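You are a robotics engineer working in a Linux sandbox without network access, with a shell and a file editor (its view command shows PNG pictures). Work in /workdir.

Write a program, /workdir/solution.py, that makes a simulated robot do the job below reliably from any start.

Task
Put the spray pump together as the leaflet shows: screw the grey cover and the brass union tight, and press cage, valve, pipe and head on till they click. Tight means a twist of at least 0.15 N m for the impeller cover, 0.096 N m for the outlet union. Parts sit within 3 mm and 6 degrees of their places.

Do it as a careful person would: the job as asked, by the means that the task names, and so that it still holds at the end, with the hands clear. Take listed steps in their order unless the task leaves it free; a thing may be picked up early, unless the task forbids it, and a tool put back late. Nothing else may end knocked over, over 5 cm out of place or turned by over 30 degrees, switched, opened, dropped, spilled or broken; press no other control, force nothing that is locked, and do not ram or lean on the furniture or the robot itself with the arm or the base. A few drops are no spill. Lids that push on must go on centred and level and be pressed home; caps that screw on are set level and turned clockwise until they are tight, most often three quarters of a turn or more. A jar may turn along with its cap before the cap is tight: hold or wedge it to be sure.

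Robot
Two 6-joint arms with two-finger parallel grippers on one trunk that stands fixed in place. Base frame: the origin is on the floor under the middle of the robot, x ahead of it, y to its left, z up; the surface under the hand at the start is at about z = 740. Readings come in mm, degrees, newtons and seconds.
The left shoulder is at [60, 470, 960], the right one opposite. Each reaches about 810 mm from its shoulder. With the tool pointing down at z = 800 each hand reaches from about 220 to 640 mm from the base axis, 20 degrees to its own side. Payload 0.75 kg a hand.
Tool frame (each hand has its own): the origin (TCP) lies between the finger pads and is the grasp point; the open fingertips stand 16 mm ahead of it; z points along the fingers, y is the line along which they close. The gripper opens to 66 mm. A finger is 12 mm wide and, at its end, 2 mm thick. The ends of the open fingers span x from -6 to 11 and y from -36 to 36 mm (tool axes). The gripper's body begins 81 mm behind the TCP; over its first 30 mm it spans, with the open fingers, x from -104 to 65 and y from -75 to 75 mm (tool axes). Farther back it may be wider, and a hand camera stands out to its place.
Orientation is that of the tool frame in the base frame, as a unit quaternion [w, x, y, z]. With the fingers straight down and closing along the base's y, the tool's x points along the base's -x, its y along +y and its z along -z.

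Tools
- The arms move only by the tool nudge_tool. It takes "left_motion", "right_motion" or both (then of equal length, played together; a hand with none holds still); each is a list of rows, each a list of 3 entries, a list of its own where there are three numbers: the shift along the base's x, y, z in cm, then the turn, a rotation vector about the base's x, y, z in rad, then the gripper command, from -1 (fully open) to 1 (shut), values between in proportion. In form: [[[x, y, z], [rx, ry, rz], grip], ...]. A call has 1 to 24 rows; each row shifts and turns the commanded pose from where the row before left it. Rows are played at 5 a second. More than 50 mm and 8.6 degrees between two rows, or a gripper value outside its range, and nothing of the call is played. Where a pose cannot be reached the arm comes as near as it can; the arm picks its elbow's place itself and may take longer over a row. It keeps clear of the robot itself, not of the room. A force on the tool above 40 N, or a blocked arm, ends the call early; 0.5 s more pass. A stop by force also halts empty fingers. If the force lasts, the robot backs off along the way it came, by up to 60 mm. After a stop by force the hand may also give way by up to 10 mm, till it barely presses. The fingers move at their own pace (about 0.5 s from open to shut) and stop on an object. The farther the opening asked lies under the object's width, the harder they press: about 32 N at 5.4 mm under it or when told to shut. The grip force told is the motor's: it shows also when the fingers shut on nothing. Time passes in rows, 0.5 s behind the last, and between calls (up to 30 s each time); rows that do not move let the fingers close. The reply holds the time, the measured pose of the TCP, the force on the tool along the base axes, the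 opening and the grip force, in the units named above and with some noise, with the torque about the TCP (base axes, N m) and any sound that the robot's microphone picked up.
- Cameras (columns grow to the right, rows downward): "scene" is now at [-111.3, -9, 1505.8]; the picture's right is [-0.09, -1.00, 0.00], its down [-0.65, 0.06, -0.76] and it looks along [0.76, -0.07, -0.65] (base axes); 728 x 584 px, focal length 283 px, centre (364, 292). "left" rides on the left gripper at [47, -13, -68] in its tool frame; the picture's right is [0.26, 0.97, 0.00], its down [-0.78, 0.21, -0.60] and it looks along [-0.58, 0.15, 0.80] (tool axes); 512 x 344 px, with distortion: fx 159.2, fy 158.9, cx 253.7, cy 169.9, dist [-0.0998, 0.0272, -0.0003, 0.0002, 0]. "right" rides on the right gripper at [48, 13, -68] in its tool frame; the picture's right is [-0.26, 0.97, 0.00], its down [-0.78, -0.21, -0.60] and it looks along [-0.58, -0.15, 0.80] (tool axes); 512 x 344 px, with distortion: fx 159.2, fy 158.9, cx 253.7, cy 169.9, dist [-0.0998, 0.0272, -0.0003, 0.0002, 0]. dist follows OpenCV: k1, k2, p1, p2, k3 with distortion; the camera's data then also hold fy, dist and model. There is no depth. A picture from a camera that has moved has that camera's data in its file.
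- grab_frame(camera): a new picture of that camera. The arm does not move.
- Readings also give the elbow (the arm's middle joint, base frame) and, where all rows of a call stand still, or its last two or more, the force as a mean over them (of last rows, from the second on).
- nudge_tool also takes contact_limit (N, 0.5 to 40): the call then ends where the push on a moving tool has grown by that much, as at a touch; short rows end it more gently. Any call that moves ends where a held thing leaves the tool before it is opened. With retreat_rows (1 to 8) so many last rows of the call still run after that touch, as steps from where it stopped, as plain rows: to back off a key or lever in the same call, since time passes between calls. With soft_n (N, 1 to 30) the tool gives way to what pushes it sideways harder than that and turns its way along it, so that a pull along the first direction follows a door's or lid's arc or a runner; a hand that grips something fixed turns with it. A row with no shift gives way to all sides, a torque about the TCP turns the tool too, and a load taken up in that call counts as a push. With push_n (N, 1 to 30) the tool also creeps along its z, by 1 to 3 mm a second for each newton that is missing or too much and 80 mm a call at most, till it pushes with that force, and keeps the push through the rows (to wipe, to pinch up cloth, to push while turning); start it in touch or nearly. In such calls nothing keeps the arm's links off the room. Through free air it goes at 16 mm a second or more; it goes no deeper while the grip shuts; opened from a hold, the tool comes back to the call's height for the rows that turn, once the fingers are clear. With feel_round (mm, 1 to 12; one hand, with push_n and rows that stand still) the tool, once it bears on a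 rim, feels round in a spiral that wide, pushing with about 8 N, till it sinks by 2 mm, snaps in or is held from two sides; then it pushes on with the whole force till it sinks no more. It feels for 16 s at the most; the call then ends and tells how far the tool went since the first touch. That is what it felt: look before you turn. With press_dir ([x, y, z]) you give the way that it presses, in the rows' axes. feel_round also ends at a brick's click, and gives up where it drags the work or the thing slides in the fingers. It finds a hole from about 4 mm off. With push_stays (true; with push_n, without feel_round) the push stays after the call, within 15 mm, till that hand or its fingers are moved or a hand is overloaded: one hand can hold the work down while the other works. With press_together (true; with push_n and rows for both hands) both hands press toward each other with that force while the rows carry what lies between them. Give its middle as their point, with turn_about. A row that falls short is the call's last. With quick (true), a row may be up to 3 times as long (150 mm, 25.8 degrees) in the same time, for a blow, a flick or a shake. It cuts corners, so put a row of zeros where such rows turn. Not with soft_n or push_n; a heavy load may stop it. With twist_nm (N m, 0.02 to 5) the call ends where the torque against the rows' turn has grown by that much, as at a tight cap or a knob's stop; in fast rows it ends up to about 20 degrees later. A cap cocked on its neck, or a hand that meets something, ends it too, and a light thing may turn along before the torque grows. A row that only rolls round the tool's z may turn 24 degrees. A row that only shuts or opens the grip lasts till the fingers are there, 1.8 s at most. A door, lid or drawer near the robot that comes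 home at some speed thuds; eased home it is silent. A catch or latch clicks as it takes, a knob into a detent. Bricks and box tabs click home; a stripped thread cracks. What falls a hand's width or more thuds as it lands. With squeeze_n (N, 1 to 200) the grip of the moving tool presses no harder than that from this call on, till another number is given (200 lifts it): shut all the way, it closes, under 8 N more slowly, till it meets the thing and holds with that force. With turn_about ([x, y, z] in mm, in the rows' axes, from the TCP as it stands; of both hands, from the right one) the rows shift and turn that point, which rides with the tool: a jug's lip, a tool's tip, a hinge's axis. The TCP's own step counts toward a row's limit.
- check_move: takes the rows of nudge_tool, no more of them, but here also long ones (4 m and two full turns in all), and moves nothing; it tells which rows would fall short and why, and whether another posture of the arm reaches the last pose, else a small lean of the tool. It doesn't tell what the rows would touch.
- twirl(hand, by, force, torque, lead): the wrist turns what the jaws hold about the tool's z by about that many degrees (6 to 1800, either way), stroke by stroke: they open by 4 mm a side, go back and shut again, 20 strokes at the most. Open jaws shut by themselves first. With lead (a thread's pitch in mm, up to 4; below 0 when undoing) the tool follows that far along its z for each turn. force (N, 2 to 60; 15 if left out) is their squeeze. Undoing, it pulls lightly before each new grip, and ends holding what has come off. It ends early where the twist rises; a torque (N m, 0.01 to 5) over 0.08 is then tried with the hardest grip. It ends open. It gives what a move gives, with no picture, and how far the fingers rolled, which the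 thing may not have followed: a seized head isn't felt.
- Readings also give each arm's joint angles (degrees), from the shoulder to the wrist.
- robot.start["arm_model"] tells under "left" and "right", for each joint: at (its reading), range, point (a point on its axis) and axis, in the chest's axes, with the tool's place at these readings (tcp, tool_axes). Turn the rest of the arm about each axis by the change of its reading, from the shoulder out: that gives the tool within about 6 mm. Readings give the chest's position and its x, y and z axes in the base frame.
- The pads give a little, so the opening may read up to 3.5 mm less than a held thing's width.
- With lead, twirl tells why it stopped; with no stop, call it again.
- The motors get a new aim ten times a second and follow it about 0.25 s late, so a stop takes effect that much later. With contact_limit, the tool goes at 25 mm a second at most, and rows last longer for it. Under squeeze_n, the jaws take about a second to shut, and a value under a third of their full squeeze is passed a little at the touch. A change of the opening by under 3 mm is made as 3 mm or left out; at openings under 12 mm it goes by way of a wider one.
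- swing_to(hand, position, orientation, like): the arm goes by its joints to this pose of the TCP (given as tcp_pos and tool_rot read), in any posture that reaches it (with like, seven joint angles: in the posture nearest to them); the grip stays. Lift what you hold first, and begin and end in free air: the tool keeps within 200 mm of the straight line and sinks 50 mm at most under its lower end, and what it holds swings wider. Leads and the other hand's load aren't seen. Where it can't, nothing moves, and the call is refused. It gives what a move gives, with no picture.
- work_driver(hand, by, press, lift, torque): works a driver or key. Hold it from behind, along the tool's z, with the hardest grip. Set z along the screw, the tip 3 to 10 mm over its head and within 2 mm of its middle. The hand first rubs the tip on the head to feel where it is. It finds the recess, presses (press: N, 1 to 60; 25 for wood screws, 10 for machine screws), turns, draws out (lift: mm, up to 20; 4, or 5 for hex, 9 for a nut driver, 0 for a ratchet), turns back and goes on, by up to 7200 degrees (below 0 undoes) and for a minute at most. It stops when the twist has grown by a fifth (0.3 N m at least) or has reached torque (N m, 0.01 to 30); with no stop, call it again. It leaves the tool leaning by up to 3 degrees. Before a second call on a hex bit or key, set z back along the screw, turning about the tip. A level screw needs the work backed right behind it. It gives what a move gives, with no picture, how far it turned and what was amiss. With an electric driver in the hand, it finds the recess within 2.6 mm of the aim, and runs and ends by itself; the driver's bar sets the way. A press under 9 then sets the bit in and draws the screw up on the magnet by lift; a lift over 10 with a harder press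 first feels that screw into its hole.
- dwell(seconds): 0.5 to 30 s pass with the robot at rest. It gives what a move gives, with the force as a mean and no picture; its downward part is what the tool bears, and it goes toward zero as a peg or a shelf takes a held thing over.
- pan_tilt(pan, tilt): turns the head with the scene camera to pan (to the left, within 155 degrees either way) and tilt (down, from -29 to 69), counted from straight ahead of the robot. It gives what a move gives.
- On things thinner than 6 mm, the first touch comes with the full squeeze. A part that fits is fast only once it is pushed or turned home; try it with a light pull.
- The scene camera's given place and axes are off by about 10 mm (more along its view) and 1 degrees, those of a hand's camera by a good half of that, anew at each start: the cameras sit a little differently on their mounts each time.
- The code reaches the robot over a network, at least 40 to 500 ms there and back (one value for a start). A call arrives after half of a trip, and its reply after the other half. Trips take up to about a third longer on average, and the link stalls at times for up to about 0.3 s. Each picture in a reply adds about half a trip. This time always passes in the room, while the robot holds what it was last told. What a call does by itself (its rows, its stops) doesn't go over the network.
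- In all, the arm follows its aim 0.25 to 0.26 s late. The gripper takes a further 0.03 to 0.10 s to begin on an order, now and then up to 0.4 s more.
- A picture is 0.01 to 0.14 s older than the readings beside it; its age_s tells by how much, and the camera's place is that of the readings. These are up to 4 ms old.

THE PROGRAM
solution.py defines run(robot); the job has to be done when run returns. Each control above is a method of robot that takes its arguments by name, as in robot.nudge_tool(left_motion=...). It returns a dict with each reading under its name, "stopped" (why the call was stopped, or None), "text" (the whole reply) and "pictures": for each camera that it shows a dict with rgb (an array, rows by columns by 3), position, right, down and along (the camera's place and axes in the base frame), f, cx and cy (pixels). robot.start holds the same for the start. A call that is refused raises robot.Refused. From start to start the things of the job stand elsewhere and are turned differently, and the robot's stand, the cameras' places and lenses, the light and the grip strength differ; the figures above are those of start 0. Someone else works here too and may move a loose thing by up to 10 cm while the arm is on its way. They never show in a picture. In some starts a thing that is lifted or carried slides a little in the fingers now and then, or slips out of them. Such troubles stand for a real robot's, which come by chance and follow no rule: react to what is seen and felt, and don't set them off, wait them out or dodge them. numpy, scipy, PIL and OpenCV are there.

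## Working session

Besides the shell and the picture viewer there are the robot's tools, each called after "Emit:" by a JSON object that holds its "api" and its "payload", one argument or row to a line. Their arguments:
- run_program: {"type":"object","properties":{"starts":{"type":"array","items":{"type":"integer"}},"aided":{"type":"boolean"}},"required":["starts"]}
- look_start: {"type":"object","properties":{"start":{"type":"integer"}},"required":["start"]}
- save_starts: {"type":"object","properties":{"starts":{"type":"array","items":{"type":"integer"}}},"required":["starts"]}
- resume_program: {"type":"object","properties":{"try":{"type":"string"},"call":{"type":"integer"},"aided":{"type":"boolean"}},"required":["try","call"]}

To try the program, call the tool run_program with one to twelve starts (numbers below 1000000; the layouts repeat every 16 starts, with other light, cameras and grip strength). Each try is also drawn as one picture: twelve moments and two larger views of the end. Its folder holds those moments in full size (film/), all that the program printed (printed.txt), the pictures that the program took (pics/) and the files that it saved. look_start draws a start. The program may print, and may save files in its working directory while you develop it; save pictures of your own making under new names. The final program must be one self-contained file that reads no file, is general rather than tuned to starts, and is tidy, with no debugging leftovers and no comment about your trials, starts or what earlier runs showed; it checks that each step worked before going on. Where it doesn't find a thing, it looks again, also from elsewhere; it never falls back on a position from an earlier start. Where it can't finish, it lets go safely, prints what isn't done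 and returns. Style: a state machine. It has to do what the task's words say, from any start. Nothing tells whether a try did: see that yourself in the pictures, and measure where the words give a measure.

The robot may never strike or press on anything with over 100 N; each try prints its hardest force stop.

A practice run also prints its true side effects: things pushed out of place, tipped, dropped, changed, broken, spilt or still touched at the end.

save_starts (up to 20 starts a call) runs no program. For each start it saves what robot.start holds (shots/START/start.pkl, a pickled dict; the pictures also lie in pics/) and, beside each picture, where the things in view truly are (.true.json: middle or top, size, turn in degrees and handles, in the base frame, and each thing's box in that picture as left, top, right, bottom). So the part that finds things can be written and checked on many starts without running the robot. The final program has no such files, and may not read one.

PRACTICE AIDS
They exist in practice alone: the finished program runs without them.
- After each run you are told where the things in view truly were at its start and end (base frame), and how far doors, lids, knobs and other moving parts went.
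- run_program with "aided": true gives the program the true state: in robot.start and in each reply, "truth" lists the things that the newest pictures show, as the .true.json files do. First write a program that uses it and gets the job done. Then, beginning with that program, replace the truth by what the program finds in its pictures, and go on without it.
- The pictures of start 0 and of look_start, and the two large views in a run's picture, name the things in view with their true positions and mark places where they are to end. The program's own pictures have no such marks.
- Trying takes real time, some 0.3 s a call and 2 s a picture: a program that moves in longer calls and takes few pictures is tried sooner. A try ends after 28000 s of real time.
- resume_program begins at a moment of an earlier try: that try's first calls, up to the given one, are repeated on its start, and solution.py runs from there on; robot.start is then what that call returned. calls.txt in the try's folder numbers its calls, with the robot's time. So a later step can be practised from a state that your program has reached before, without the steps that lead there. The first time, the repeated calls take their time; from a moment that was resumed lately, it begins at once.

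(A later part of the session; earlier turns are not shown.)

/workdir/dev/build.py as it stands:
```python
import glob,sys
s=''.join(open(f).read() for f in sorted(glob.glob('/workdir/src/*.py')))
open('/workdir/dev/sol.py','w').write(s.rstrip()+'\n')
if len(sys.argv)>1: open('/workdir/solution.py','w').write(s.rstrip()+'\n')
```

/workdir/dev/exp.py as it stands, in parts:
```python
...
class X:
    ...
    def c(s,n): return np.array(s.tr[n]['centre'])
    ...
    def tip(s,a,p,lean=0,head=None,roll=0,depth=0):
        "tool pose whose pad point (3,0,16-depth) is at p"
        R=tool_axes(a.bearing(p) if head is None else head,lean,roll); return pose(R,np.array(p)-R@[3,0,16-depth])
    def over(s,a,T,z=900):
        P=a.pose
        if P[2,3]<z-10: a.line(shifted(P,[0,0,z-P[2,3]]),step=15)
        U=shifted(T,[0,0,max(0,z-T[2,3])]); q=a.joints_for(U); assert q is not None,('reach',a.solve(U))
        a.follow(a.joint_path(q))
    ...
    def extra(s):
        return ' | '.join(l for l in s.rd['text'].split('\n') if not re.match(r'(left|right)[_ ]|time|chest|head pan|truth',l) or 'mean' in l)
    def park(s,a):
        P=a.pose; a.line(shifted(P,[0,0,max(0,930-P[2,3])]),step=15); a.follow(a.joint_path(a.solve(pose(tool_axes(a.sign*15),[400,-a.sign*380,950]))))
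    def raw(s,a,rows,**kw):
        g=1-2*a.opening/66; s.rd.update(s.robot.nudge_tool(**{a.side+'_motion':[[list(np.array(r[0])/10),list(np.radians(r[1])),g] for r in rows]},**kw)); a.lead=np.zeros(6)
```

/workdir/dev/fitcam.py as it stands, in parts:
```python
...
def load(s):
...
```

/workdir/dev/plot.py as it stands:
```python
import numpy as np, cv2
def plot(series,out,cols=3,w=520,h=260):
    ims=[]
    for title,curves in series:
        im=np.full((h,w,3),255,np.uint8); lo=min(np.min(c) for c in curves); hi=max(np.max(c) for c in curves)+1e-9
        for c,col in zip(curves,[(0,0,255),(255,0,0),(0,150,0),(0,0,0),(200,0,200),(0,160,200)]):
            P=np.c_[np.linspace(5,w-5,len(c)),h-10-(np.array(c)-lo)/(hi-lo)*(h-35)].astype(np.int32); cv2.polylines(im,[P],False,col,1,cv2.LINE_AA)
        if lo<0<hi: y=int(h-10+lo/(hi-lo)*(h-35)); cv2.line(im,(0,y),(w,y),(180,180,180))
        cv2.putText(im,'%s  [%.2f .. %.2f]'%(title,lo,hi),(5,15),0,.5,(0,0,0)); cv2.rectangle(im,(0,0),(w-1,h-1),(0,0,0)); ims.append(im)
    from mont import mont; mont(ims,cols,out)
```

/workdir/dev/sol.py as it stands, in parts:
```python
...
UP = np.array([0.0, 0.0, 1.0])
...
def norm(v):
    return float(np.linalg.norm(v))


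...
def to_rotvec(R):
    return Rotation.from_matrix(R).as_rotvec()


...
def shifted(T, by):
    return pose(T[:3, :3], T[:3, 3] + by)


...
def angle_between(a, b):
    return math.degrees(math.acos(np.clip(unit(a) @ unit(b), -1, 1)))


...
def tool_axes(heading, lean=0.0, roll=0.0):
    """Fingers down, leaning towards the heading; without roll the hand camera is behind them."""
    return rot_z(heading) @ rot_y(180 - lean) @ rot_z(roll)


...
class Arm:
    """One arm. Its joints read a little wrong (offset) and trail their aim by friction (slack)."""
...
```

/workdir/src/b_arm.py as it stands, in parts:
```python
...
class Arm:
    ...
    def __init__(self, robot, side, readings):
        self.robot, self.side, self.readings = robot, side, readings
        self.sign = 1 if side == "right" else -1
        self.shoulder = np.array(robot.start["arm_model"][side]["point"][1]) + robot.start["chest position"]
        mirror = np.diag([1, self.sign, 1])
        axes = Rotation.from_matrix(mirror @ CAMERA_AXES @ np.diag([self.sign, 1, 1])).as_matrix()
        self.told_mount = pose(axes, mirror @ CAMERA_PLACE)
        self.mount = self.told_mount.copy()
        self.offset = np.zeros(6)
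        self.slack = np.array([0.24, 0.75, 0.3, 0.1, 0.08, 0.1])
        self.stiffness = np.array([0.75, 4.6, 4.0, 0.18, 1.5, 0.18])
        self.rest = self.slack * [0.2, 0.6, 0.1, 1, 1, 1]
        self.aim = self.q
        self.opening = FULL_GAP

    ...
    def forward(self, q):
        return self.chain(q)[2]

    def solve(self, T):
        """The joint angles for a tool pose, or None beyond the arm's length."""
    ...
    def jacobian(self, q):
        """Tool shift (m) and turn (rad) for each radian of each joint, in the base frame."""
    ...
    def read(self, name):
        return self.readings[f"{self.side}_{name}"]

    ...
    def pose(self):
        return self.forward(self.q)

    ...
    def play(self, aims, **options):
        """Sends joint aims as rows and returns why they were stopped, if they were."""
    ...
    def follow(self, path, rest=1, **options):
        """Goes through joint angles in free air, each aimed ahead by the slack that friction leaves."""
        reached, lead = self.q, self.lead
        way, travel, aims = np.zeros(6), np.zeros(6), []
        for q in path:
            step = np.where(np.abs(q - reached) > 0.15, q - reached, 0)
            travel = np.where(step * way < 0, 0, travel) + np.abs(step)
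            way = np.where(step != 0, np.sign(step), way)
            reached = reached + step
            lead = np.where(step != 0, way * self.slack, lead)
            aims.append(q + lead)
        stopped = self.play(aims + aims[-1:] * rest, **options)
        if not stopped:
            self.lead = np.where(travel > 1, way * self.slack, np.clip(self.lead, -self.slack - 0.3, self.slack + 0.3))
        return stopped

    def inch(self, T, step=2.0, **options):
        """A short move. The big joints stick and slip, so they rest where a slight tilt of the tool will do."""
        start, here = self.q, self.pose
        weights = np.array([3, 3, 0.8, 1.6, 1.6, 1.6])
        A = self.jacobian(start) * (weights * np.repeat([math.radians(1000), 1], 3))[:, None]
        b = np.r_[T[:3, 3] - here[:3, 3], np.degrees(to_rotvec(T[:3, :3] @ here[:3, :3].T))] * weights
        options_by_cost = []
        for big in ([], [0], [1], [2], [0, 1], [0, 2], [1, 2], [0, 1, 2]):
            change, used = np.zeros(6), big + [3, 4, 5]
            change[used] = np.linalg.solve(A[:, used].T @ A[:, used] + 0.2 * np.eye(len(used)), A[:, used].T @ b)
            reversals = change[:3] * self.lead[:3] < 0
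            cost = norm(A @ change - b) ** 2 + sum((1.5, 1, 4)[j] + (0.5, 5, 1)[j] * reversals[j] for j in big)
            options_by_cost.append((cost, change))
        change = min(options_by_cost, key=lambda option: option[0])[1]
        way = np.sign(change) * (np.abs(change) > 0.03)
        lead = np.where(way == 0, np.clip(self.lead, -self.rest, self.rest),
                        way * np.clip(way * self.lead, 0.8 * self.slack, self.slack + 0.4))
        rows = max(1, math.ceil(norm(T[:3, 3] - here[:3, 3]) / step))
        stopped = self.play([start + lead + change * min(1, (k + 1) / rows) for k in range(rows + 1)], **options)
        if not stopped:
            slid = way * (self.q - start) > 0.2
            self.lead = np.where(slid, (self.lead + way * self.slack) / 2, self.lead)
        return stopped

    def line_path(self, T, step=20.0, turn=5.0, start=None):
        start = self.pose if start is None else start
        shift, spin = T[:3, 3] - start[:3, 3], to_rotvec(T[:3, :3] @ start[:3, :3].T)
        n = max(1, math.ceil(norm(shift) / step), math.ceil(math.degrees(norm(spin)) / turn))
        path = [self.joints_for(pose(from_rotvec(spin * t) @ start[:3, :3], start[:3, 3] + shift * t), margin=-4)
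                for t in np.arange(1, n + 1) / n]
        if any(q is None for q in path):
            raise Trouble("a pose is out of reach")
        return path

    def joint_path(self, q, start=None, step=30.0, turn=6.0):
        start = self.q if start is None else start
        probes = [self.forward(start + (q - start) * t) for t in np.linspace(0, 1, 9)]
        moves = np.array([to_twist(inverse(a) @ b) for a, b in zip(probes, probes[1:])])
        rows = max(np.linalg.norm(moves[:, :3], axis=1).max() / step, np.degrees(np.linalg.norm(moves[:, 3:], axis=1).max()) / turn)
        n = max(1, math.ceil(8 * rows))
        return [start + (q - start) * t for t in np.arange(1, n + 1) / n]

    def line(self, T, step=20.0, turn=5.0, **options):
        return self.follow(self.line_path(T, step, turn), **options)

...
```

Emit:
{"api": "run_program", "payload": {
  "starts": [3],
  "aided": true
}}

```text
start 3: the program ran to its end; ended at 118 s after 91 calls; force stops 0; side effects: none; picture: runs/017_start3/film.png
truly, at the start (base frame, mm): pump body middle [593.0, -45.0, 771.0], turned 16.0 degrees; impeller middle [481.0, 110.0, 774.0], turned -2.0 degrees; seal ring middle [517.0, 186.0, 763.0], turned -90.0 degrees; coarse filter ring middle [592.0, 68.0, 756.0], turned -97.0 degrees; fine filter ring middle [579.0, 202.0, 755.0], turned 101.0 degrees; impeller cover middle [517.0, 269.0, 769.0], turned -90.0 degrees; filter cage middle [596.0, 285.0, 765.0], turned -59.0 degrees; outlet union middle [547.0, -190.0, 762.0], turned 162.0 degrees; check valve middle [498.0, -337.0, 753.0], turned 158.0 degrees; riser pipe middle [597.0, -211.0, 783.0], turned -90.0 degrees; spray head middle [557.0, -314.0, 764.0], turned 59.0 degrees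; folded yellow t-shirt middle [570.0, 776.0, 750.0], turned -91.0 degrees; riser board middle [559.0, -249.0, 750.0], turned -90.0 degrees
truly, at the end (base frame, mm): pump body middle [593.0, -45.0, 771.0], turned 16.0 degrees; impeller middle [481.0, 110.0, 774.0], turned -2.0 degrees; seal ring middle [517.0, 186.0, 763.0], turned -90.0 degrees; fine filter ring middle [579.0, 202.0, 755.0], turned 101.0 degrees; impeller cover middle [517.0, 269.0, 769.0], turned -90.0 degrees; outlet union middle [547.0, -190.0, 762.0], turned 162.0 degrees; check valve middle [498.0, -337.0, 753.0], turned 158.0 degrees; riser pipe middle [597.0, -211.0, 783.0], turned -90.0 degrees; spray head middle [557.0, -314.0, 764.0], turned 59.0 degrees; filter board middle [559.0, 186.0, 752.0], turned -90.0 degrees; riser board middle [559.0, -249.0, 750.0], turned -90.0 degrees; pump leaflet middle [816.0, 47.0, 873.0], turned -96.0 degrees
[1.9 1.8 2.2] [ 0.3  0.9 -3.4] [-0.7  0.4 -3.4] [0.9 0.7 1.1] | [ 1.7 -0.5  3.7] [-1.8  1.5 -2.2] [-1.6  1.8 -8.6] [-1.2  3.2 -3.2] 1.1
[0.5 1.2 0.7] [ 0.2 -0.  -1.9] [-1.7  2.  -3.9] [-1.4  3.3 -2.5] | [0.2 0.8 1.5] [ 0.  -1.3  4.6] [-0.4 -0.7  2. ] [1.3 0.  1.8] 0.3
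[ 1.3 -2.   3.7] [-0.5  0.8 -1. ] [-0.1  0.9 -1.1] [ 1.2 -0.8 -2.3] | [-0.7  0.5  0. ] [-0.1 -0.   1.6] [-0.1  0.2  0.4] [ 0.1  0.5 -0.4] 0.2
[-0.5  1.   2.1] [ 0.   0.6 -2.9] [-0.7  1.3 -2.1] [-0.4 -0.7 -2.2] | [-0.3 -0.4  1. ] [0.8 0.5 2.8] [ 0.4 -0.   0.8] [-3.1  2.7 -5.6] 1.3
[-1.1  0.5  1.5] [-0.5  0.4 -1.9] [-0.  -0.7 -2. ] [ 0.2 -0.2 -2.1] | [-0.5  0.2  1.9] [-0.7  0.5 -1.6] [ 1.2 -1.   2.4] [-1.1  0.8  0.5] 0.9
[ 1.1 -0.8  5.7] [ 0.3 -0.7 -0.5] [-0.7  0.6 -0.6] [-0.4  0.8 -1. ] | [-0.2  0.7 -1.4] [ 1.1 -1.1  0.5] [-0.9  0.2 -0.3] [-0.3 -0.1 -1. ] 0.3
[0.2 1.3 2.5] [ 0.3  0.6 -1.4] [-0.4 -0.6 -2.1] [ 0.3 -0.5 -2.3] | [0.1 0.2 0.8] [ 0.6 -0.4 -0. ] [-1.2  2.2 -2.7] [-0.7  1.  -0.8] 0.4
[-0.5  0.5  1.1] [-0.8  1.  -4.1] [ 0.8 -1.7  4.1] [-1.   1.2 -0.9] | [ 1.6 -1.5  0.8] [ 0.9 -1.4  4.8] [ 1.7 -1.9  4.6] [-1.4  1.9 -5.1] 0.9
```

```bash
cd /workdir && cat > solution.py <<'E'
import sys; sys.path.insert(0,'/workdir/dev')
from exp import *
np.set_printoptions(precision=2)
def run(robot):
    x=X(robot); A=[x.R,x.L]; rd=x.rd; rng=np.random.default_rng(0); rec=[]
    for a in A: a.offset=a.offset*0
    cmd=[a.q for a in A]
    def send(paths,tag=''):
        kw={}
        for i,a in enumerate(A):
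            P=[a.forward(q) for q in [cmd[i],*paths[i]]]; cmd[i]=paths[i][-1]
            kw[a.side+'_motion']=[[((v[:3,3]-u[:3,3])/10).tolist(),to_rotvec(v[:3,:3]@u[:3,:3].T).tolist(),-1] for u,v in zip(P,P[1:])]
        rd.update(robot.nudge_tool(**kw)); rec.append((tag,rd['time'],[c.copy() for c in cmd],[a.q for a in A]))
    base=[a.solve(T) for a,T in zip(A,[pose(tool_axes(50),[370,-120,900]),pose(tool_axes(-40),[450,150,900])])]
    for tag,d,n,rows in (('sh',[0,.1,0,0,0,0],40,1),('sh',[0,.1,0,0,0,0],40,1),('sh4',[0,.4,0,0,-.4,0],12,3),('el',[0,0,.1,0,0,0],40,1),('wr',[0,0,0,0,.1,0],40,1)):
        send([[cmd[i]+(base[i]-cmd[i])*t for t in np.arange(1,25)/24] for i in (0,1)],'go')
        for k in range(n):
            send([[c+np.array(d)*(j+1)/rows for j in range(rows)] for c in cmd],tag)
            if tag=='sh4':
                for j in range(2): send([[c] for c in cmd],tag)
    pickle.dump(rec,open('rec.pkl','wb'))
E
cat > dev/t.py <<'E'
import pickle,numpy as np,sys,glob; sys.path.insert(0,'/workdir/dev')
from plot import plot
R=pickle.load(open(sorted(glob.glob('runs/*/rec.pkl'))[-1],'rb')); S=[]
for j in (1,2,4):
  for i in (0,1):
    C=np.array([r[2][i] for r in R]); Q=np.array([r[3][i] for r in R]); S.append((f'arm{i} j{j} lead',[(C-Q)[:,j]]))
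plot(S,'pics/m.png',2,950,300)
E
```

```text
(no output)
```

Emit:
{"api": "run_program", "payload": {
  "starts": [3],
  "aided": true
}}

```text
start 3: the program ran to its end; ended at 187 s after 202 calls; force stops 0; side effects: none; picture: runs/018_start3/film.png
truly, at the start (base frame, mm): pump body middle [593.0, -45.0, 771.0], turned 16.0 degrees; impeller middle [481.0, 110.0, 774.0], turned -2.0 degrees; seal ring middle [517.0, 186.0, 763.0], turned -90.0 degrees; coarse filter ring middle [592.0, 68.0, 756.0], turned -97.0 degrees; fine filter ring middle [579.0, 202.0, 755.0], turned 101.0 degrees; impeller cover middle [517.0, 269.0, 769.0], turned -90.0 degrees; filter cage middle [596.0, 285.0, 765.0], turned -59.0 degrees; outlet union middle [547.0, -190.0, 762.0], turned 162.0 degrees; check valve middle [498.0, -337.0, 753.0], turned 158.0 degrees; riser pipe middle [597.0, -211.0, 783.0], turned -90.0 degrees; spray head middle [557.0, -314.0, 764.0], turned 59.0 degrees; folded yellow t-shirt middle [570.0, 776.0, 750.0], turned -91.0 degrees; riser board middle [559.0, -249.0, 750.0], turned -90.0 degrees
truly, at the end (base frame, mm): pump body middle [593.0, -45.0, 771.0], turned 16.0 degrees; impeller middle [481.0, 110.0, 774.0], turned -2.0 degrees; seal ring middle [517.0, 186.0, 763.0], turned -90.0 degrees; coarse filter ring middle [592.0, 68.0, 756.0], turned -97.0 degrees; fine filter ring middle [579.0, 202.0, 755.0], turned 101.0 degrees; impeller cover middle [517.0, 269.0, 769.0], turned -90.0 degrees; filter cage middle [596.0, 285.0, 765.0], turned -59.0 degrees; check valve middle [498.0, -337.0, 753.0], turned 158.0 degrees; spray head middle [557.0, -314.0, 764.0], turned 59.0 degrees; filter board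 middle [559.0, 186.0, 752.0], turned -90.0 degrees; riser board middle [559.0, -249.0, 750.0], turned -90.0 degrees; pump leaflet middle [816.0, 47.0, 873.0], turned -96.0 degrees
```

```bash
cd /workdir && python3 dev/t.py
```

```text
(no output)
```

View /workdir/pics/m.png

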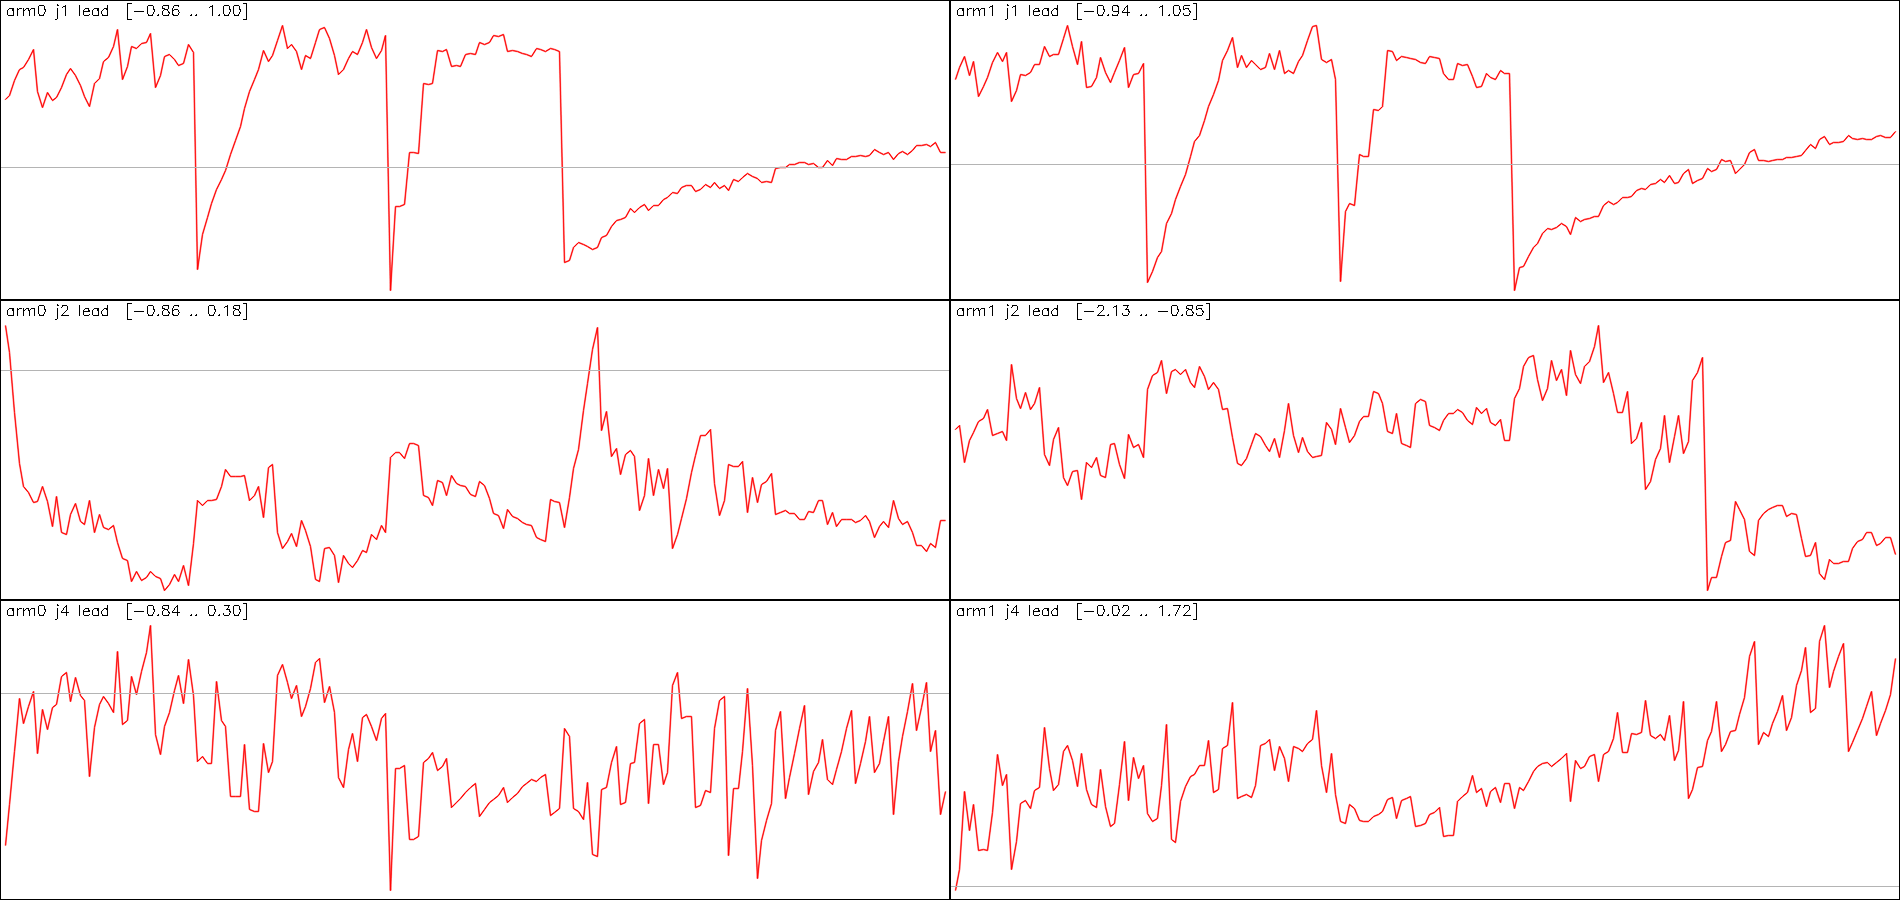

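```bash
cd /workdir && cat > dev/t.py <<'E'
import pickle,numpy as np,sys,glob; sys.path.insert(0,'/workdir/dev')
from sol import *
np.set_printoptions(precision=2,suppress=True,linewidth=250)
class R0: start=pickle.load(open('shots/3/start.pkl','rb'))
a=Arm(R0,'right',R0.start)
R=pickle.load(open('runs/018_start3/rec.pkl','rb'))
Q=np.array([r[3][0] for r in R]); P=np.array([a.forward(q)[:3,3] for q in Q]); D=np.diff(Q,axis=0)
for n,(i,j) in dict(sh=(58,81),el=(135,160),wr=(175,201)).items():
    print(n)
    for k in (1,2,4): print('  dq%d'%k,' '.join('%5.2f'%v for v in D[i:j,k]))
    print('  pit',' '.join('%5.2f'%v for v in D[i:j][:,[1,2,4]].sum(1)))
    print('  dp ',' '.join('%5.2f'%v for v in np.linalg.norm(np.diff(P,axis=0),axis=1)[i:j]))
E
python3 dev/t.py
```

```text
sh
  dq1 -0.01  0.26  0.07  0.15  0.22  0.00  0.13 -0.01  0.01  0.09  0.17  0.22  0.23  0.06  0.03  0.05  0.12  0.02  0.01  0.23  0.18  0.04 -0.00
  dq2  0.06 -0.02 -0.03  0.05 -0.10  0.04  0.06  0.13  0.01 -0.13 -0.00  0.03  0.11 -0.11  0.03  0.01 -0.03 -0.04  0.01 -0.07  0.02 -0.06  0.03
  dq4 -0.05  0.08  0.07 -0.06  0.13 -0.04 -0.08 -0.11 -0.02  0.19 -0.07  0.11  0.28  0.04 -0.16 -0.07  0.12 -0.19 -0.02  0.05  0.06 -0.09 -0.02
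  pit -0.00  0.32  0.11  0.15  0.26  0.00  0.11  0.00  0.00  0.15  0.11  0.36  0.62  0.00 -0.11 -0.00  0.21 -0.21  0.00  0.21  0.26 -0.11 -0.00
  dp   0.24  2.16  0.42  1.53  1.32  0.22  1.32  0.59  0.10  0.14  1.41  2.08  3.00  0.36  0.54  0.51  0.95  0.85  0.10  1.51  1.63  0.57  0.14
el
  dq1 -0.03  0.05 -0.04  0.00 -0.05 -0.01 -0.04  0.01 -0.04 -0.01  0.00  0.04 -0.01 -0.03  0.02 -0.04  0.04 -0.02  0.04 -0.07  0.01 -0.03 -0.03  0.02  0.01
  dq2  0.04 -0.05  0.25  0.00  0.17  0.02  0.41  0.04  0.04  0.02  0.00  0.04  0.02  0.10  0.08  0.31  0.22  0.04 -0.04  0.11  0.10  0.08  0.30 -0.04 -3.90
  dq4 -0.02  0.36 -0.25  0.00  0.17 -0.05 -0.38 -0.06  0.20 -0.01  0.00  0.39 -0.01 -0.07  0.01 -0.27 -0.12 -0.02  0.68 -0.29 -0.00 -0.16 -0.27  0.33  0.49
  pit -0.00  0.36 -0.04  0.00  0.30 -0.04  0.00 -0.00  0.19 -0.00  0.00  0.47 -0.00 -0.00  0.11  0.00  0.15 -0.00  0.68 -0.26  0.11 -0.11  0.00  0.32 -3.40
  dp   0.14  1.07  1.00  0.00  1.58  0.22  1.94  0.32  0.88  0.10  0.00  1.71  0.10  0.35  0.71  1.46  1.69  0.14  2.20  0.50  0.75  0.24  1.40  1.08 26.78
wr
  dq1  0.03 -0.05  0.01  0.00 -0.02  0.00 -0.01  0.01 -0.01 -0.04  0.03  0.01 -0.01  0.05 -0.05 -0.01  0.02 -0.03 -0.03  0.00 -0.01  0.01 -0.02  0.07  0.00
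  dq2 -0.05  0.05 -0.03  0.00  0.00  0.01 -0.00 -0.02  0.02  0.06 -0.04 -0.02  0.02 -0.10  0.07  0.02 -0.01  0.04  0.05  0.00  0.02 -0.03  0.02 -0.11  0.00
  dq4  0.12  0.03  0.02  0.00  0.02  0.41  0.02  0.01 -0.01  0.34  0.06  0.01 -0.01  0.52 -0.13 -0.01 -0.01 -0.02  0.30  0.00 -0.01  0.40  0.01  0.46  0.00
  pit  0.11  0.04  0.00  0.00 -0.00  0.43  0.00  0.00  0.00  0.36  0.04  0.00  0.00  0.47 -0.11  0.00  0.00 -0.00  0.32  0.00  0.00  0.38  0.00  0.42  0.00
  dp   0.22  0.42  0.14  0.00  0.30  1.49  0.30  0.10  0.10  1.50  0.28  0.10  0.10  1.40  0.32  0.10  0.14  0.14  1.28  0.00  0.10  1.70  0.24  1.27  0.00
```

```bash
cd /workdir && cat > solution.py <<'E'
import sys; sys.path.insert(0,'/workdir/dev')
from exp import *
def run(robot):
    x=X(robot); a=x.R; rd=x.rd; a.offset=a.offset*0
    T=pose(tool_axes(0),[540,-470,900]); Z=[0,0,0]
    def test(name,rows,n):
        a.follow(a.joint_path(a.solve(T))); Q=[a.q]
        for k in range(n):
            x.raw(a,rows(k) if callable(rows) else rows); Q.append(a.q)
        D=np.diff(Q,axis=0); print(name)
        for k in (1,2,4): print('  dq%d'%k,' '.join('%3d'%v for v in np.round(100*D[:,k])))
        print('  pit',' '.join('%3d'%v for v in np.round(100*D[:,[1,2,4]].sum(1))))
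    w=math.radians(.1)*199.7
    test('x -0.5',[([-.5,0,0],Z)],32)
    test('wrist .1',[([-w,0,0],[0,.1,0])],32)
    test('wrist .27',[([-w*2.7,0,0],[0,.27,0])],24)
    test('wrist +.7 -.6',[([-w*7,0,0],[0,.7,0]),([w*6,0,0],[0,-.6,0])],24)
    test('z -1',[([0,0,-1],Z)],32)
E
```

```text
(no output)
```

Emit:
{"api": "run_program", "payload": {
  "starts": [3],
  "aided": true
}}

```text
start 3: the program ran to its end; ended at 125 s after 150 calls; force stops 0; side effects: none; picture: runs/019_start3/film.png
truly, at the start (base frame, mm): pump body middle [593.0, -45.0, 771.0], turned 16.0 degrees; impeller middle [481.0, 110.0, 774.0], turned -2.0 degrees; seal ring middle [517.0, 186.0, 763.0], turned -90.0 degrees; coarse filter ring middle [592.0, 68.0, 756.0], turned -97.0 degrees; fine filter ring middle [579.0, 202.0, 755.0], turned 101.0 degrees; impeller cover middle [517.0, 269.0, 769.0], turned -90.0 degrees; filter cage middle [596.0, 285.0, 765.0], turned -59.0 degrees; outlet union middle [547.0, -190.0, 762.0], turned 162.0 degrees; check valve middle [498.0, -337.0, 753.0], turned 158.0 degrees; riser pipe middle [597.0, -211.0, 783.0], turned -90.0 degrees; spray head middle [557.0, -314.0, 764.0], turned 59.0 degrees; folded yellow t-shirt middle [570.0, 776.0, 750.0], turned -91.0 degrees; riser board middle [559.0, -249.0, 750.0], turned -90.0 degrees
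truly, at the end (base frame, mm): pump body middle [593.0, -45.0, 771.0], turned 16.0 degrees; impeller middle [481.0, 110.0, 774.0], turned -2.0 degrees; seal ring middle [517.0, 186.0, 763.0], turned -90.0 degrees; coarse filter ring middle [592.0, 68.0, 756.0], turned -97.0 degrees; fine filter ring middle [579.0, 202.0, 755.0], turned 101.0 degrees; impeller cover middle [517.0, 269.0, 769.0], turned -90.0 degrees; filter cage middle [596.0, 285.0, 765.0], turned -59.0 degrees; outlet union middle [547.0, -190.0, 762.0], turned 162.0 degrees; check valve middle [498.0, -337.0, 753.0], turned 158.0 degrees; riser pipe middle [597.0, -211.0, 783.0], turned -90.0 degrees; spray head middle [557.0, -314.0, 764.0], turned 59.0 degrees; riser board middle [559.0, -249.0, 750.0], turned -90.0 degrees; folded yellow t-shirt middle [570.0, 776.0, 750.0], turned -91.0 degrees
x -0.5
  dq1   7  -1  -7  -1  -2  -1   8  -1  -6  -1  -3  -2  -1  10  -2  -1  -5  -4 -15  -2  -3  -2  -1 -20 -17  -5 -31   0  -6  -2  -5 -16
  dq2  -8   5  19   5  32   5  22   4  43   4  28   3   4  12   3  25  20   6  35   3  12   3   9  19  27  10  32   0  34   3   9  27
  dq4  12  -4 -11  -4  -7  -4  -7  -3 -14  -3 -14  -1  -3   1  -1  -1 -27  -3  -8  -1  -8  -1  -9 -11   1  -5 -12   0 -17  -1  -4 -11
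  pit  11   0   0   0  23   0  23   0  23   0  11   0   0  23   0  23 -11   0  11   0   0   0   0 -11  12   0 -11   0  11   0   0   0
wrist .1
  dq1   1   2   1   1   2   6   3   2  -8  -5   3   1   0   2   1   2  -3   2   0   4   2  -3   2  -1   1   0  -1   2   1   5  -1   2
  dq2  -4  -3  -4  -4  -3  -9  -7  -3  13   5  -7  -4   0 -15  -4  -3  13  -3   0 -12   3   2  -3  -1  -4   0  -1  -3  -4 -11  -1  -3
  dq4   3   1  26   3   1  61   4   1 -17  46   4   3   0  59   3   1 -22  13   0  20  29   0   1  37   3   0  37   1   3  41   2   1
  pit   0   0  23   0   0  57   0   0 -11  46   0   0   0  46   0   0 -11  11   0  11  34   0   0  34   0   0  34   0   0  34   0   0
wrist .27
  dq1   3  23   8   0   5   7   2   9  -8   9  -2   0  -1   8  -5  -6   4  -3   4  -2  10  -4   2   4
  dq2  -1 -15 -12   0 -11 -13  -3 -10   7 -17  10   0  -2  -7   4   9  -5   2  -6   3  -9   6  -3  -6
  dq4  21  37  38   0  41  41   1  47  12  43  15  24  26  34  24   8  81   0  14  -1  79  -1  12  71
  pit  23  46  34   0  34  34   0  46  11  34  23  23  23  34  23  11  80   0  11   0  80   0  11  69
wrist +.7 -.6
  dq1  -9 -11   3  -1  -2   4  -9  -7   5  -3   3  -5  -2  -7   2  -2   8  -4  -4   0  -4   9  -3  -2
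  dq2  17  20  11  -1   3 -12  10   8 -11   2  -2   5  -3   8  -3 -27 -18   6  12  -5  -5 -11   7  -2
  dq4  -8 -10  32 -10  46  -4  22 -23  41 -11  34   0  29  -1  24  18  10  -1  15 -18  54  -9 -27  49
  pit   0   0  46 -11  46 -11  23 -23  34 -11  34   0  23   0  23 -11   0   0  23 -23  46 -11 -23  46
z -1
  dq1   1  -5   0   0   3  -2  -3  -1   3  -4   2   4  -7  -1   4   1  -5   9  -4   2   3   2  13   0   5  19   6  11   4   9   0   2
  dq2  13  17  12  18   4   3   7   4  16   6  21  -6  36   4  -6   2  16 -11  11  20  21   3   0  33   6 -10  18  -4  26  -1   5  38
  dq4 -14 -23 -24 -30  -6  -1 -27  -3 -18 -14 -23   3 -41 -14 -21  -3 -33  14 -30 -11 -13 -16 -13 -33 -11  -9 -24  -7 -30  -8  -4 -40
  pit   0 -11 -11 -11   0   0 -23   0   0 -11   0   0 -11 -11 -23   0 -23  11 -23  11  11 -11   0   0   0   0   0   0   0   0   0   0
```

```bash
cd /workdir && cat > solution.py <<'E'
import sys; sys.path.insert(0,'/workdir/dev')
from exp import *
def run(robot):
    x=X(robot); a=x.R; rd=x.rd; a.offset=a.offset*0
    q0=a.solve(pose(tool_axes(30),[480,-230,900]))
    def swing(q):
        T=a.forward(q); u=Rotation.from_matrix(T[:3,:3]).as_quat()
        rd.update(robot.swing_to(hand='right',position=T[:3,3].tolist(),orientation=[u[3],*u[:3]]))
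    def test(name,d,n):
        swing(q0); Q=[np.delete(rd['right_joint angles'],2)]; t=rd['time']; P=[a.pose[:3,3]]
        for k in range(n):
            swing(q0+np.array(d)*(k+1)); Q.append(np.delete(rd['right_joint angles'],2)); P.append(a.pose[:3,3])
        D=np.diff(Q,axis=0); print(name,(rd['time']-t)/n,q0+np.array(d)*n-Q[-1])
        for k in (0,1,2,4): print('  dq%d'%k,' '.join('%2d'%v for v in np.round(10*D[:,k])))
        print('  dp ',' '.join('%2d'%v for v in np.round(10*np.linalg.norm(np.diff(P,axis=0),axis=1))))
    test('wrist',[0,0,0,0,.1,0],28)
    test('elbow',[0,0,.1,0,0,0],28)
    test('sh',[0,.1,0,0,0,0],32)
    print(x.extra())
E
```

```text
(no output)
```

Emit:
{"api": "run_program", "payload": {
  "starts": [3],
  "aided": true
}}

```text
start 3: the program ran to its end; ended at 72 s after 92 calls; force stops 0; side effects: none; picture: runs/020_start3/film.png
truly, at the start (base frame, mm): pump body middle [593.0, -45.0, 771.0], turned 16.0 degrees; impeller middle [481.0, 110.0, 774.0], turned -2.0 degrees; seal ring middle [517.0, 186.0, 763.0], turned -90.0 degrees; coarse filter ring middle [592.0, 68.0, 756.0], turned -97.0 degrees; fine filter ring middle [579.0, 202.0, 755.0], turned 101.0 degrees; impeller cover middle [517.0, 269.0, 769.0], turned -90.0 degrees; filter cage middle [596.0, 285.0, 765.0], turned -59.0 degrees; outlet union middle [547.0, -190.0, 762.0], turned 162.0 degrees; check valve middle [498.0, -337.0, 753.0], turned 158.0 degrees; riser pipe middle [597.0, -211.0, 783.0], turned -90.0 degrees; spray head middle [557.0, -314.0, 764.0], turned 59.0 degrees; folded yellow t-shirt middle [570.0, 776.0, 750.0], turned -91.0 degrees; riser board middle [559.0, -249.0, 750.0], turned -90.0 degrees
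truly, at the end (base frame, mm): pump body middle [593.0, -45.0, 771.0], turned 16.0 degrees; impeller middle [481.0, 110.0, 774.0], turned -2.0 degrees; seal ring middle [517.0, 186.0, 763.0], turned -90.0 degrees; coarse filter ring middle [592.0, 68.0, 756.0], turned -97.0 degrees; fine filter ring middle [579.0, 202.0, 755.0], turned 101.0 degrees; impeller cover middle [517.0, 269.0, 769.0], turned -90.0 degrees; filter cage middle [596.0, 285.0, 765.0], turned -59.0 degrees; outlet union middle [547.0, -190.0, 762.0], turned 162.0 degrees; check valve middle [498.0, -337.0, 753.0], turned 158.0 degrees; riser pipe middle [597.0, -211.0, 783.0], turned -90.0 degrees; spray head middle [557.0, -314.0, 764.0], turned 59.0 degrees; riser board middle [559.0, -249.0, 750.0], turned -90.0 degrees; folded yellow t-shirt middle [570.0, 776.0, 750.0], turned -91.0 degrees; pump leaflet middle [816.0, 47.0, 873.0], turned -96.0 degrees; filter board middle [559.0, 186.0, 752.0], turned -90.0 degrees
wrist 0.775 [ 0.  -0.8 -0.4 -0.1  0.5 -0.1]
  dq0  0  0  0  0  0  0  0  0  0  0  0  0  0  0  0  0  0  0  0  0  0  0  0  0  0  0  0  0
  dq1  0  0  0  0  0  0  1  0  0  0  0  0  0  0  0  0  0  0  0  0  0  0  0  0  0  1  0  0
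  dq2  0  1  1  0  3  0  0  0  0  0  0  0  0  0  0  0  0  0  0  0  0  0  0  0  0  0  0  0
  dq4 -1 -1  0  0 -1  5  1  0  0  5  0  0  0 -1  5  0  0  0  0  4  0  0  0  3  1  0 -1  0
  dp   5  5  7  2 15 21  2  1  1 20  0  0  0  2 13  0  0  1  1 12  0  0  2 16  1  1  2  1
elbow 0.7785714285714285 [ 0.  -0.8 -0.3 -0.1  0.4  0. ]
  dq0  0  0  0  0  0  0  0  0  0  0  0  0  0  0  0  0  0  0  0  0  0  0  0  0  0  0  0  0
  dq1  0  0  0  0  0  0  0  0  0  0  0  0  0  0  0  0  0  0  0  0  0  0  0  0  0  0  0  0
  dq2  0  1  0  0  0  1  0  4  2  0  0  1  2  1  1  0  2  0  2  0  0  2  2  0  0  2  4  0
  dq4 -5  3  0  0 -1  0  0 -1 -2  4  0 -1 -2  0  2  0 -1  0  1  0 -1 -1  1  1  0 -2 -2  0
  dp  17 13  1  1  4  9  1 20 16 12  1  1 16  2 16  1 10  1 19  1  1 11 13  2  1 16 20  1
sh 0.778125 [ 0.  -0.5 -0.4  0.   0.1  0. ]
  dq0  0  0  0  0  0  0  0  0  0  0  0  0  0  0  0  0  0  0  0  0  0  0  0  0  0  0  0  0  0  0  0  0
  dq1  0  1  0  0  2  1  0  0  2  1  0  3  0  0  1  1  2  0  3  0  0  5  0  0  0  0  1  2  1  1  2  0
  dq2 -2  0  0  0  0  0  0  0  0  0  0  0  0  0  0  0  0  0  0  0  0  0 -1  0  0  0  0  0  0  0  0  0
  dq4  0 -1 -2  0  2  0 -1 -2  2 -1  0  1  0 -1 -1  0  0  0  1 -1  0  5  0 -2 -2  0  0  0  0  0  0  0
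  dp   9  4  5  1 24  7  6  8 17  5  2 29  1  5  9 13 15  2 22  5  1 43  3  5  7  1 12 16  1 11 15  1
```

```bash
cd /workdir && cat > solution.py <<'E'
import sys; sys.path.insert(0,'/workdir/dev')
from exp import *
def run(robot):
    x=X(robot); a=x.R; rd=x.rd; a.offset=a.offset*0; a.aim=a.q
    q0=a.solve(pose(tool_axes(30),[480,-230,900])); E=np.eye(6)[5]
    def test(name,d,n,w):
        a.follow(a.joint_path(q0)); Q=[np.delete(rd['right_joint angles'],2)]; P=[a.pose[:3,3]]
        for k in range(n):
            q=a.aim+d; a.play([q+E*v for v in w]); Q.append(np.delete(rd['right_joint angles'],2)); P.append(a.pose[:3,3])
        D=np.diff(Q,axis=0); print(name,w)
        for k in (1,2,4): print('  dq%d'%k,' '.join('%2d'%v for v in np.round(10*D[:,k])))
        print('  dp ',' '.join('%2d'%v for v in np.round(10*np.linalg.norm(np.diff(P,axis=0),axis=1))))
    for w in ([2,0],[3,-3,0]):
        test('wrist',[0,0,0,0,.1,0],22,w)
        test('elbow',[0,0,.1,0,0,0],22,w)
        test('sh',[0,.1,0,0,0,0],32,w)
E
```

```text
(no output)
```

Emit:
{"api": "run_program", "payload": {
  "starts": [3],
  "aided": true
}}

```text
start 3: the program ran to its end; ended at 173 s after 159 calls; force stops 0; side effects: none; picture: runs/021_start3/film.png
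truly, at the start (base frame, mm): pump body middle [593.0, -45.0, 771.0], turned 16.0 degrees; impeller middle [481.0, 110.0, 774.0], turned -2.0 degrees; seal ring middle [517.0, 186.0, 763.0], turned -90.0 degrees; coarse filter ring middle [592.0, 68.0, 756.0], turned -97.0 degrees; fine filter ring middle [579.0, 202.0, 755.0], turned 101.0 degrees; impeller cover middle [517.0, 269.0, 769.0], turned -90.0 degrees; filter cage middle [596.0, 285.0, 765.0], turned -59.0 degrees; outlet union middle [547.0, -190.0, 762.0], turned 162.0 degrees; check valve middle [498.0, -337.0, 753.0], turned 158.0 degrees; riser pipe middle [597.0, -211.0, 783.0], turned -90.0 degrees; spray head middle [557.0, -314.0, 764.0], turned 59.0 degrees; folded yellow t-shirt middle [570.0, 776.0, 750.0], turned -91.0 degrees; riser board middle [559.0, -249.0, 750.0], turned -90.0 degrees
truly, at the end (base frame, mm): pump body middle [593.0, -45.0, 771.0], turned 16.0 degrees; impeller middle [481.0, 110.0, 774.0], turned -2.0 degrees; seal ring middle [517.0, 186.0, 763.0], turned -90.0 degrees; coarse filter ring middle [592.0, 68.0, 756.0], turned -97.0 degrees; fine filter ring middle [579.0, 202.0, 755.0], turned 101.0 degrees; impeller cover middle [517.0, 269.0, 769.0], turned -90.0 degrees; filter cage middle [596.0, 285.0, 765.0], turned -59.0 degrees; outlet union middle [547.0, -190.0, 762.0], turned 162.0 degrees; check valve middle [498.0, -337.0, 753.0], turned 158.0 degrees; riser pipe middle [597.0, -211.0, 783.0], turned -90.0 degrees; spray head middle [557.0, -314.0, 764.0], turned 59.0 degrees; riser board middle [559.0, -249.0, 750.0], turned -90.0 degrees; folded yellow t-shirt middle [570.0, 776.0, 750.0], turned -91.0 degrees; pump leaflet middle [816.0,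 47.0, 873.0], turned -96.0 degrees; filter board middle [559.0, 186.0, 752.0], turned -90.0 degrees
wrist [2, 0]
  dq1  2  1  0  0  0  0  0  0  0  0  0  1  0  0  0  0  0  0  0  0  0  0
  dq2  0  0  0  1  0  0  1  0  0  0  0  0  0  0  0  0  0  0  0  0  0  0
  dq4  1  2  2 -3  4  1 -4  5 -1  5  0  1  0  0  5 -1  0  0  0  0  3 -1
  dp  23  7  6  6 13  7  9 16  2 17  3  1  1  1 18 10  2  1  2  1 10  2
elbow [2, 0]
  dq1  0  0 -1  0 -1  0  0  0  0  0 -1  0  0  0  0  0 -1  0  0  0  0  0
  dq2 -3  0 -1  1  0  0  0  3  2  0  0  3  1  0  3  0  1  5  0  0  0  0
  dq4  3 -2 -1  2  0  0  0 -1  0  0  0 -2  1 -1 -1  1  0 -2  4  1  0  0
  dp  22 10 11 12 12  5  1 18 13  1  2 19  2  3 15  1  2 31 12  3  1  1
sh [2, 0]
  dq1  2  0  0  2  0  1  0  2  1  4  0  1  0  0  0  2  1  2  2  1  0  0  0  1  3  0  3  0  1  1  1  0
  dq2 -4  0  0  0  0  0  0  0  0 -1  0  0  0 -1  0  0  1 -1  0  1  0  0  0  0  0  0  0  0 -1  0  0  0
  dq4  3 -3 -1  2 -3  0  2  0  3  0  0  1 -1  0 -2  0 -1  4  0 -6  5  0  0 -1 -1  0  4 -4  4  0 -4  0
  dp  20 15  3 15 13  7 11 11 18 27  2  4  4  1  5 17 10 23 13 20 18  2  7  5 31  3 27 17 20 10 15  1
wrist [3, -3, 0]
  dq1 -1 -1  0 -1  0 -1  0  0  0  0  0 -1  0  0  0  0  0  0 -1  0  0  0
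  dq2 -1  0  0  0  0 -1  0  0  0  0  0  0  0  0  0  0  0  0  0  0  0  1
  dq4  2  0  3 -3  4  0  0  5  0 -1  3  1  0 -4  4  1  1  3  0  2 -1  0
  dp  10 12  8 17 16 13  4 17  5  5 14  3  2 17 15  5  4 11  5  9  5  3
elbow [3, -3, 0]
  dq1  0  0  1  0  0  0  1  0  0  0  0  0  0  0  0  0  0  0  0  0  0  0
  dq2  0  1  0  3  1  0  1  4  0  2  0  2  3  0  2  0  1  2  1  0  2  0
  dq4 -2  1  0  0 -4  3 -1 -1  0  0 -1  1 -1  0 -1  2 -3  4 -3  3 -3  2
  dp   5  6  6 23 13 15  7 23  2 11  2 20 13  3 14  6  6 24  7 10 13 11
sh [3, -3, 0]
  dq1  0  0  0  0  1  3  0  0  0  1  0  0  1  1  1  3  1  1  0  1  1  0  1  2  0  2  0  2  1  0  0  2
  dq2 -2  0  0  0 -1  0  0  0  0  0  0  0  0  0  0  0  0  0  0  0  0  0  0  0  0  0  0  0  0  0  1  0
  dq4 -1  2  1  0  1 -2 -2  0  1  2 -2  2 -1 -1 -2  3  0  0 -1  1  0  0  0  2 -3  1 -1  4 -1  0 -4  2
  dp  19  5  3  2  5 25  9  3  7 12  9 12  4 10 14 29  7  5  4 12 10  2  8 18 13 17  6 24  6  4 12 13
```

```bash
cd /workdir && python3 - <<'E'
s=open('src/b_arm.py').read()
a=s.index("    def inch("); b=s.index("    def line_path(")
s=s[:a]+'''    def inch(self, T, step=2.0, **options):
        """A short move. The big joints stick and slip, so they rest where a slight tilt of the tool will do."""
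        start, here, lead = self.q, self.pose, self.lead
        weights = np.array([3, 3, 0.6, 1.5, 1.5, 1.5])
        A = self.jacobian(start) * (weights * np.repeat([math.radians(1000), 1], 3))[:, None]
        b = np.r_[T[:3, 3] - here[:3, 3], np.degrees(to_rotvec(T[:3, :3] @ here[:3, :3].T))] * weights
        choices = []
        for big in ([], [0], [1], [2], [0, 1], [0, 2], [1, 2], [0, 1, 2]):
            change, used = np.zeros(6), big + [3, 4, 5]
            change[used] = np.linalg.solve(A[:, used].T @ A[:, used] + 0.2 * np.eye(len(used)), A[:, used].T @ b)
            turned = change * self.way < 0
            cost = norm(A @ change - b) ** 2 + sum((1, 1, 2)[j] + (1, 8, 4)[j] * turned[j] for j in big)
            choices.append((cost, change, turned))
        _, change, turned = min(choices, key=lambda choice: choice[0])
        self.way = np.where(turned, -self.way, self.way)
        lead = np.where(turned, self.way * self.slack * 0.6, lead)
        rows = max(1, math.ceil(norm(T[:3, 3] - here[:3, 3]) / step))
        return self.play([start + lead + 0.85 * change * min(1, (k + 1) / rows) for k in range(rows + 1)], **options)

'''+s[b:]
s=s.replace("        self.rest = self.slack * [0.2, 0.6, 0.1, 1, 1, 1]\n","        self.way = np.ones(6)\n")
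s=s.replace('''        if not stopped:
            self.lead = np.where(travel > 1,''','''        self.way = np.where(way == 0, self.way, way)
        if not stopped:
            self.lead = np.where(travel > 1,''')
open('src/b_arm.py','w').write(s)
E
python3 dev/build.py; cat > solution.py <<'E'
import sys; sys.path.insert(0,'/workdir/dev')
from exp import *
def run(robot):
    x=X(robot); a=x.L; x.park(x.R); rng=np.random.default_rng(1)
    for k in range(10):
        U=x.tip(a,[380,10,847]+rng.normal(size=3)*9,0,depth=3); o=[]
        a.line(shifted(a.pose,[0,0,30])); x.over(a,U); T=shifted(U,[0,0,8]); a.line(T,step=10); o.append(a.pose[:3,3]-T[:3,3])
        for i in range(3): a.inch(T); o.append(a.pose[:3,3]-T[:3,3])
        o.append('|')
        for i in (1,2,3,4): W=shifted(T,[0,0,-4*i]); a.inch(W); o.append(a.pose[:3,3]-W[:3,3])
        print(*o,round(angle_between(a.pose[:3,2],-UP),1))
E
```

```text
(no output)
```

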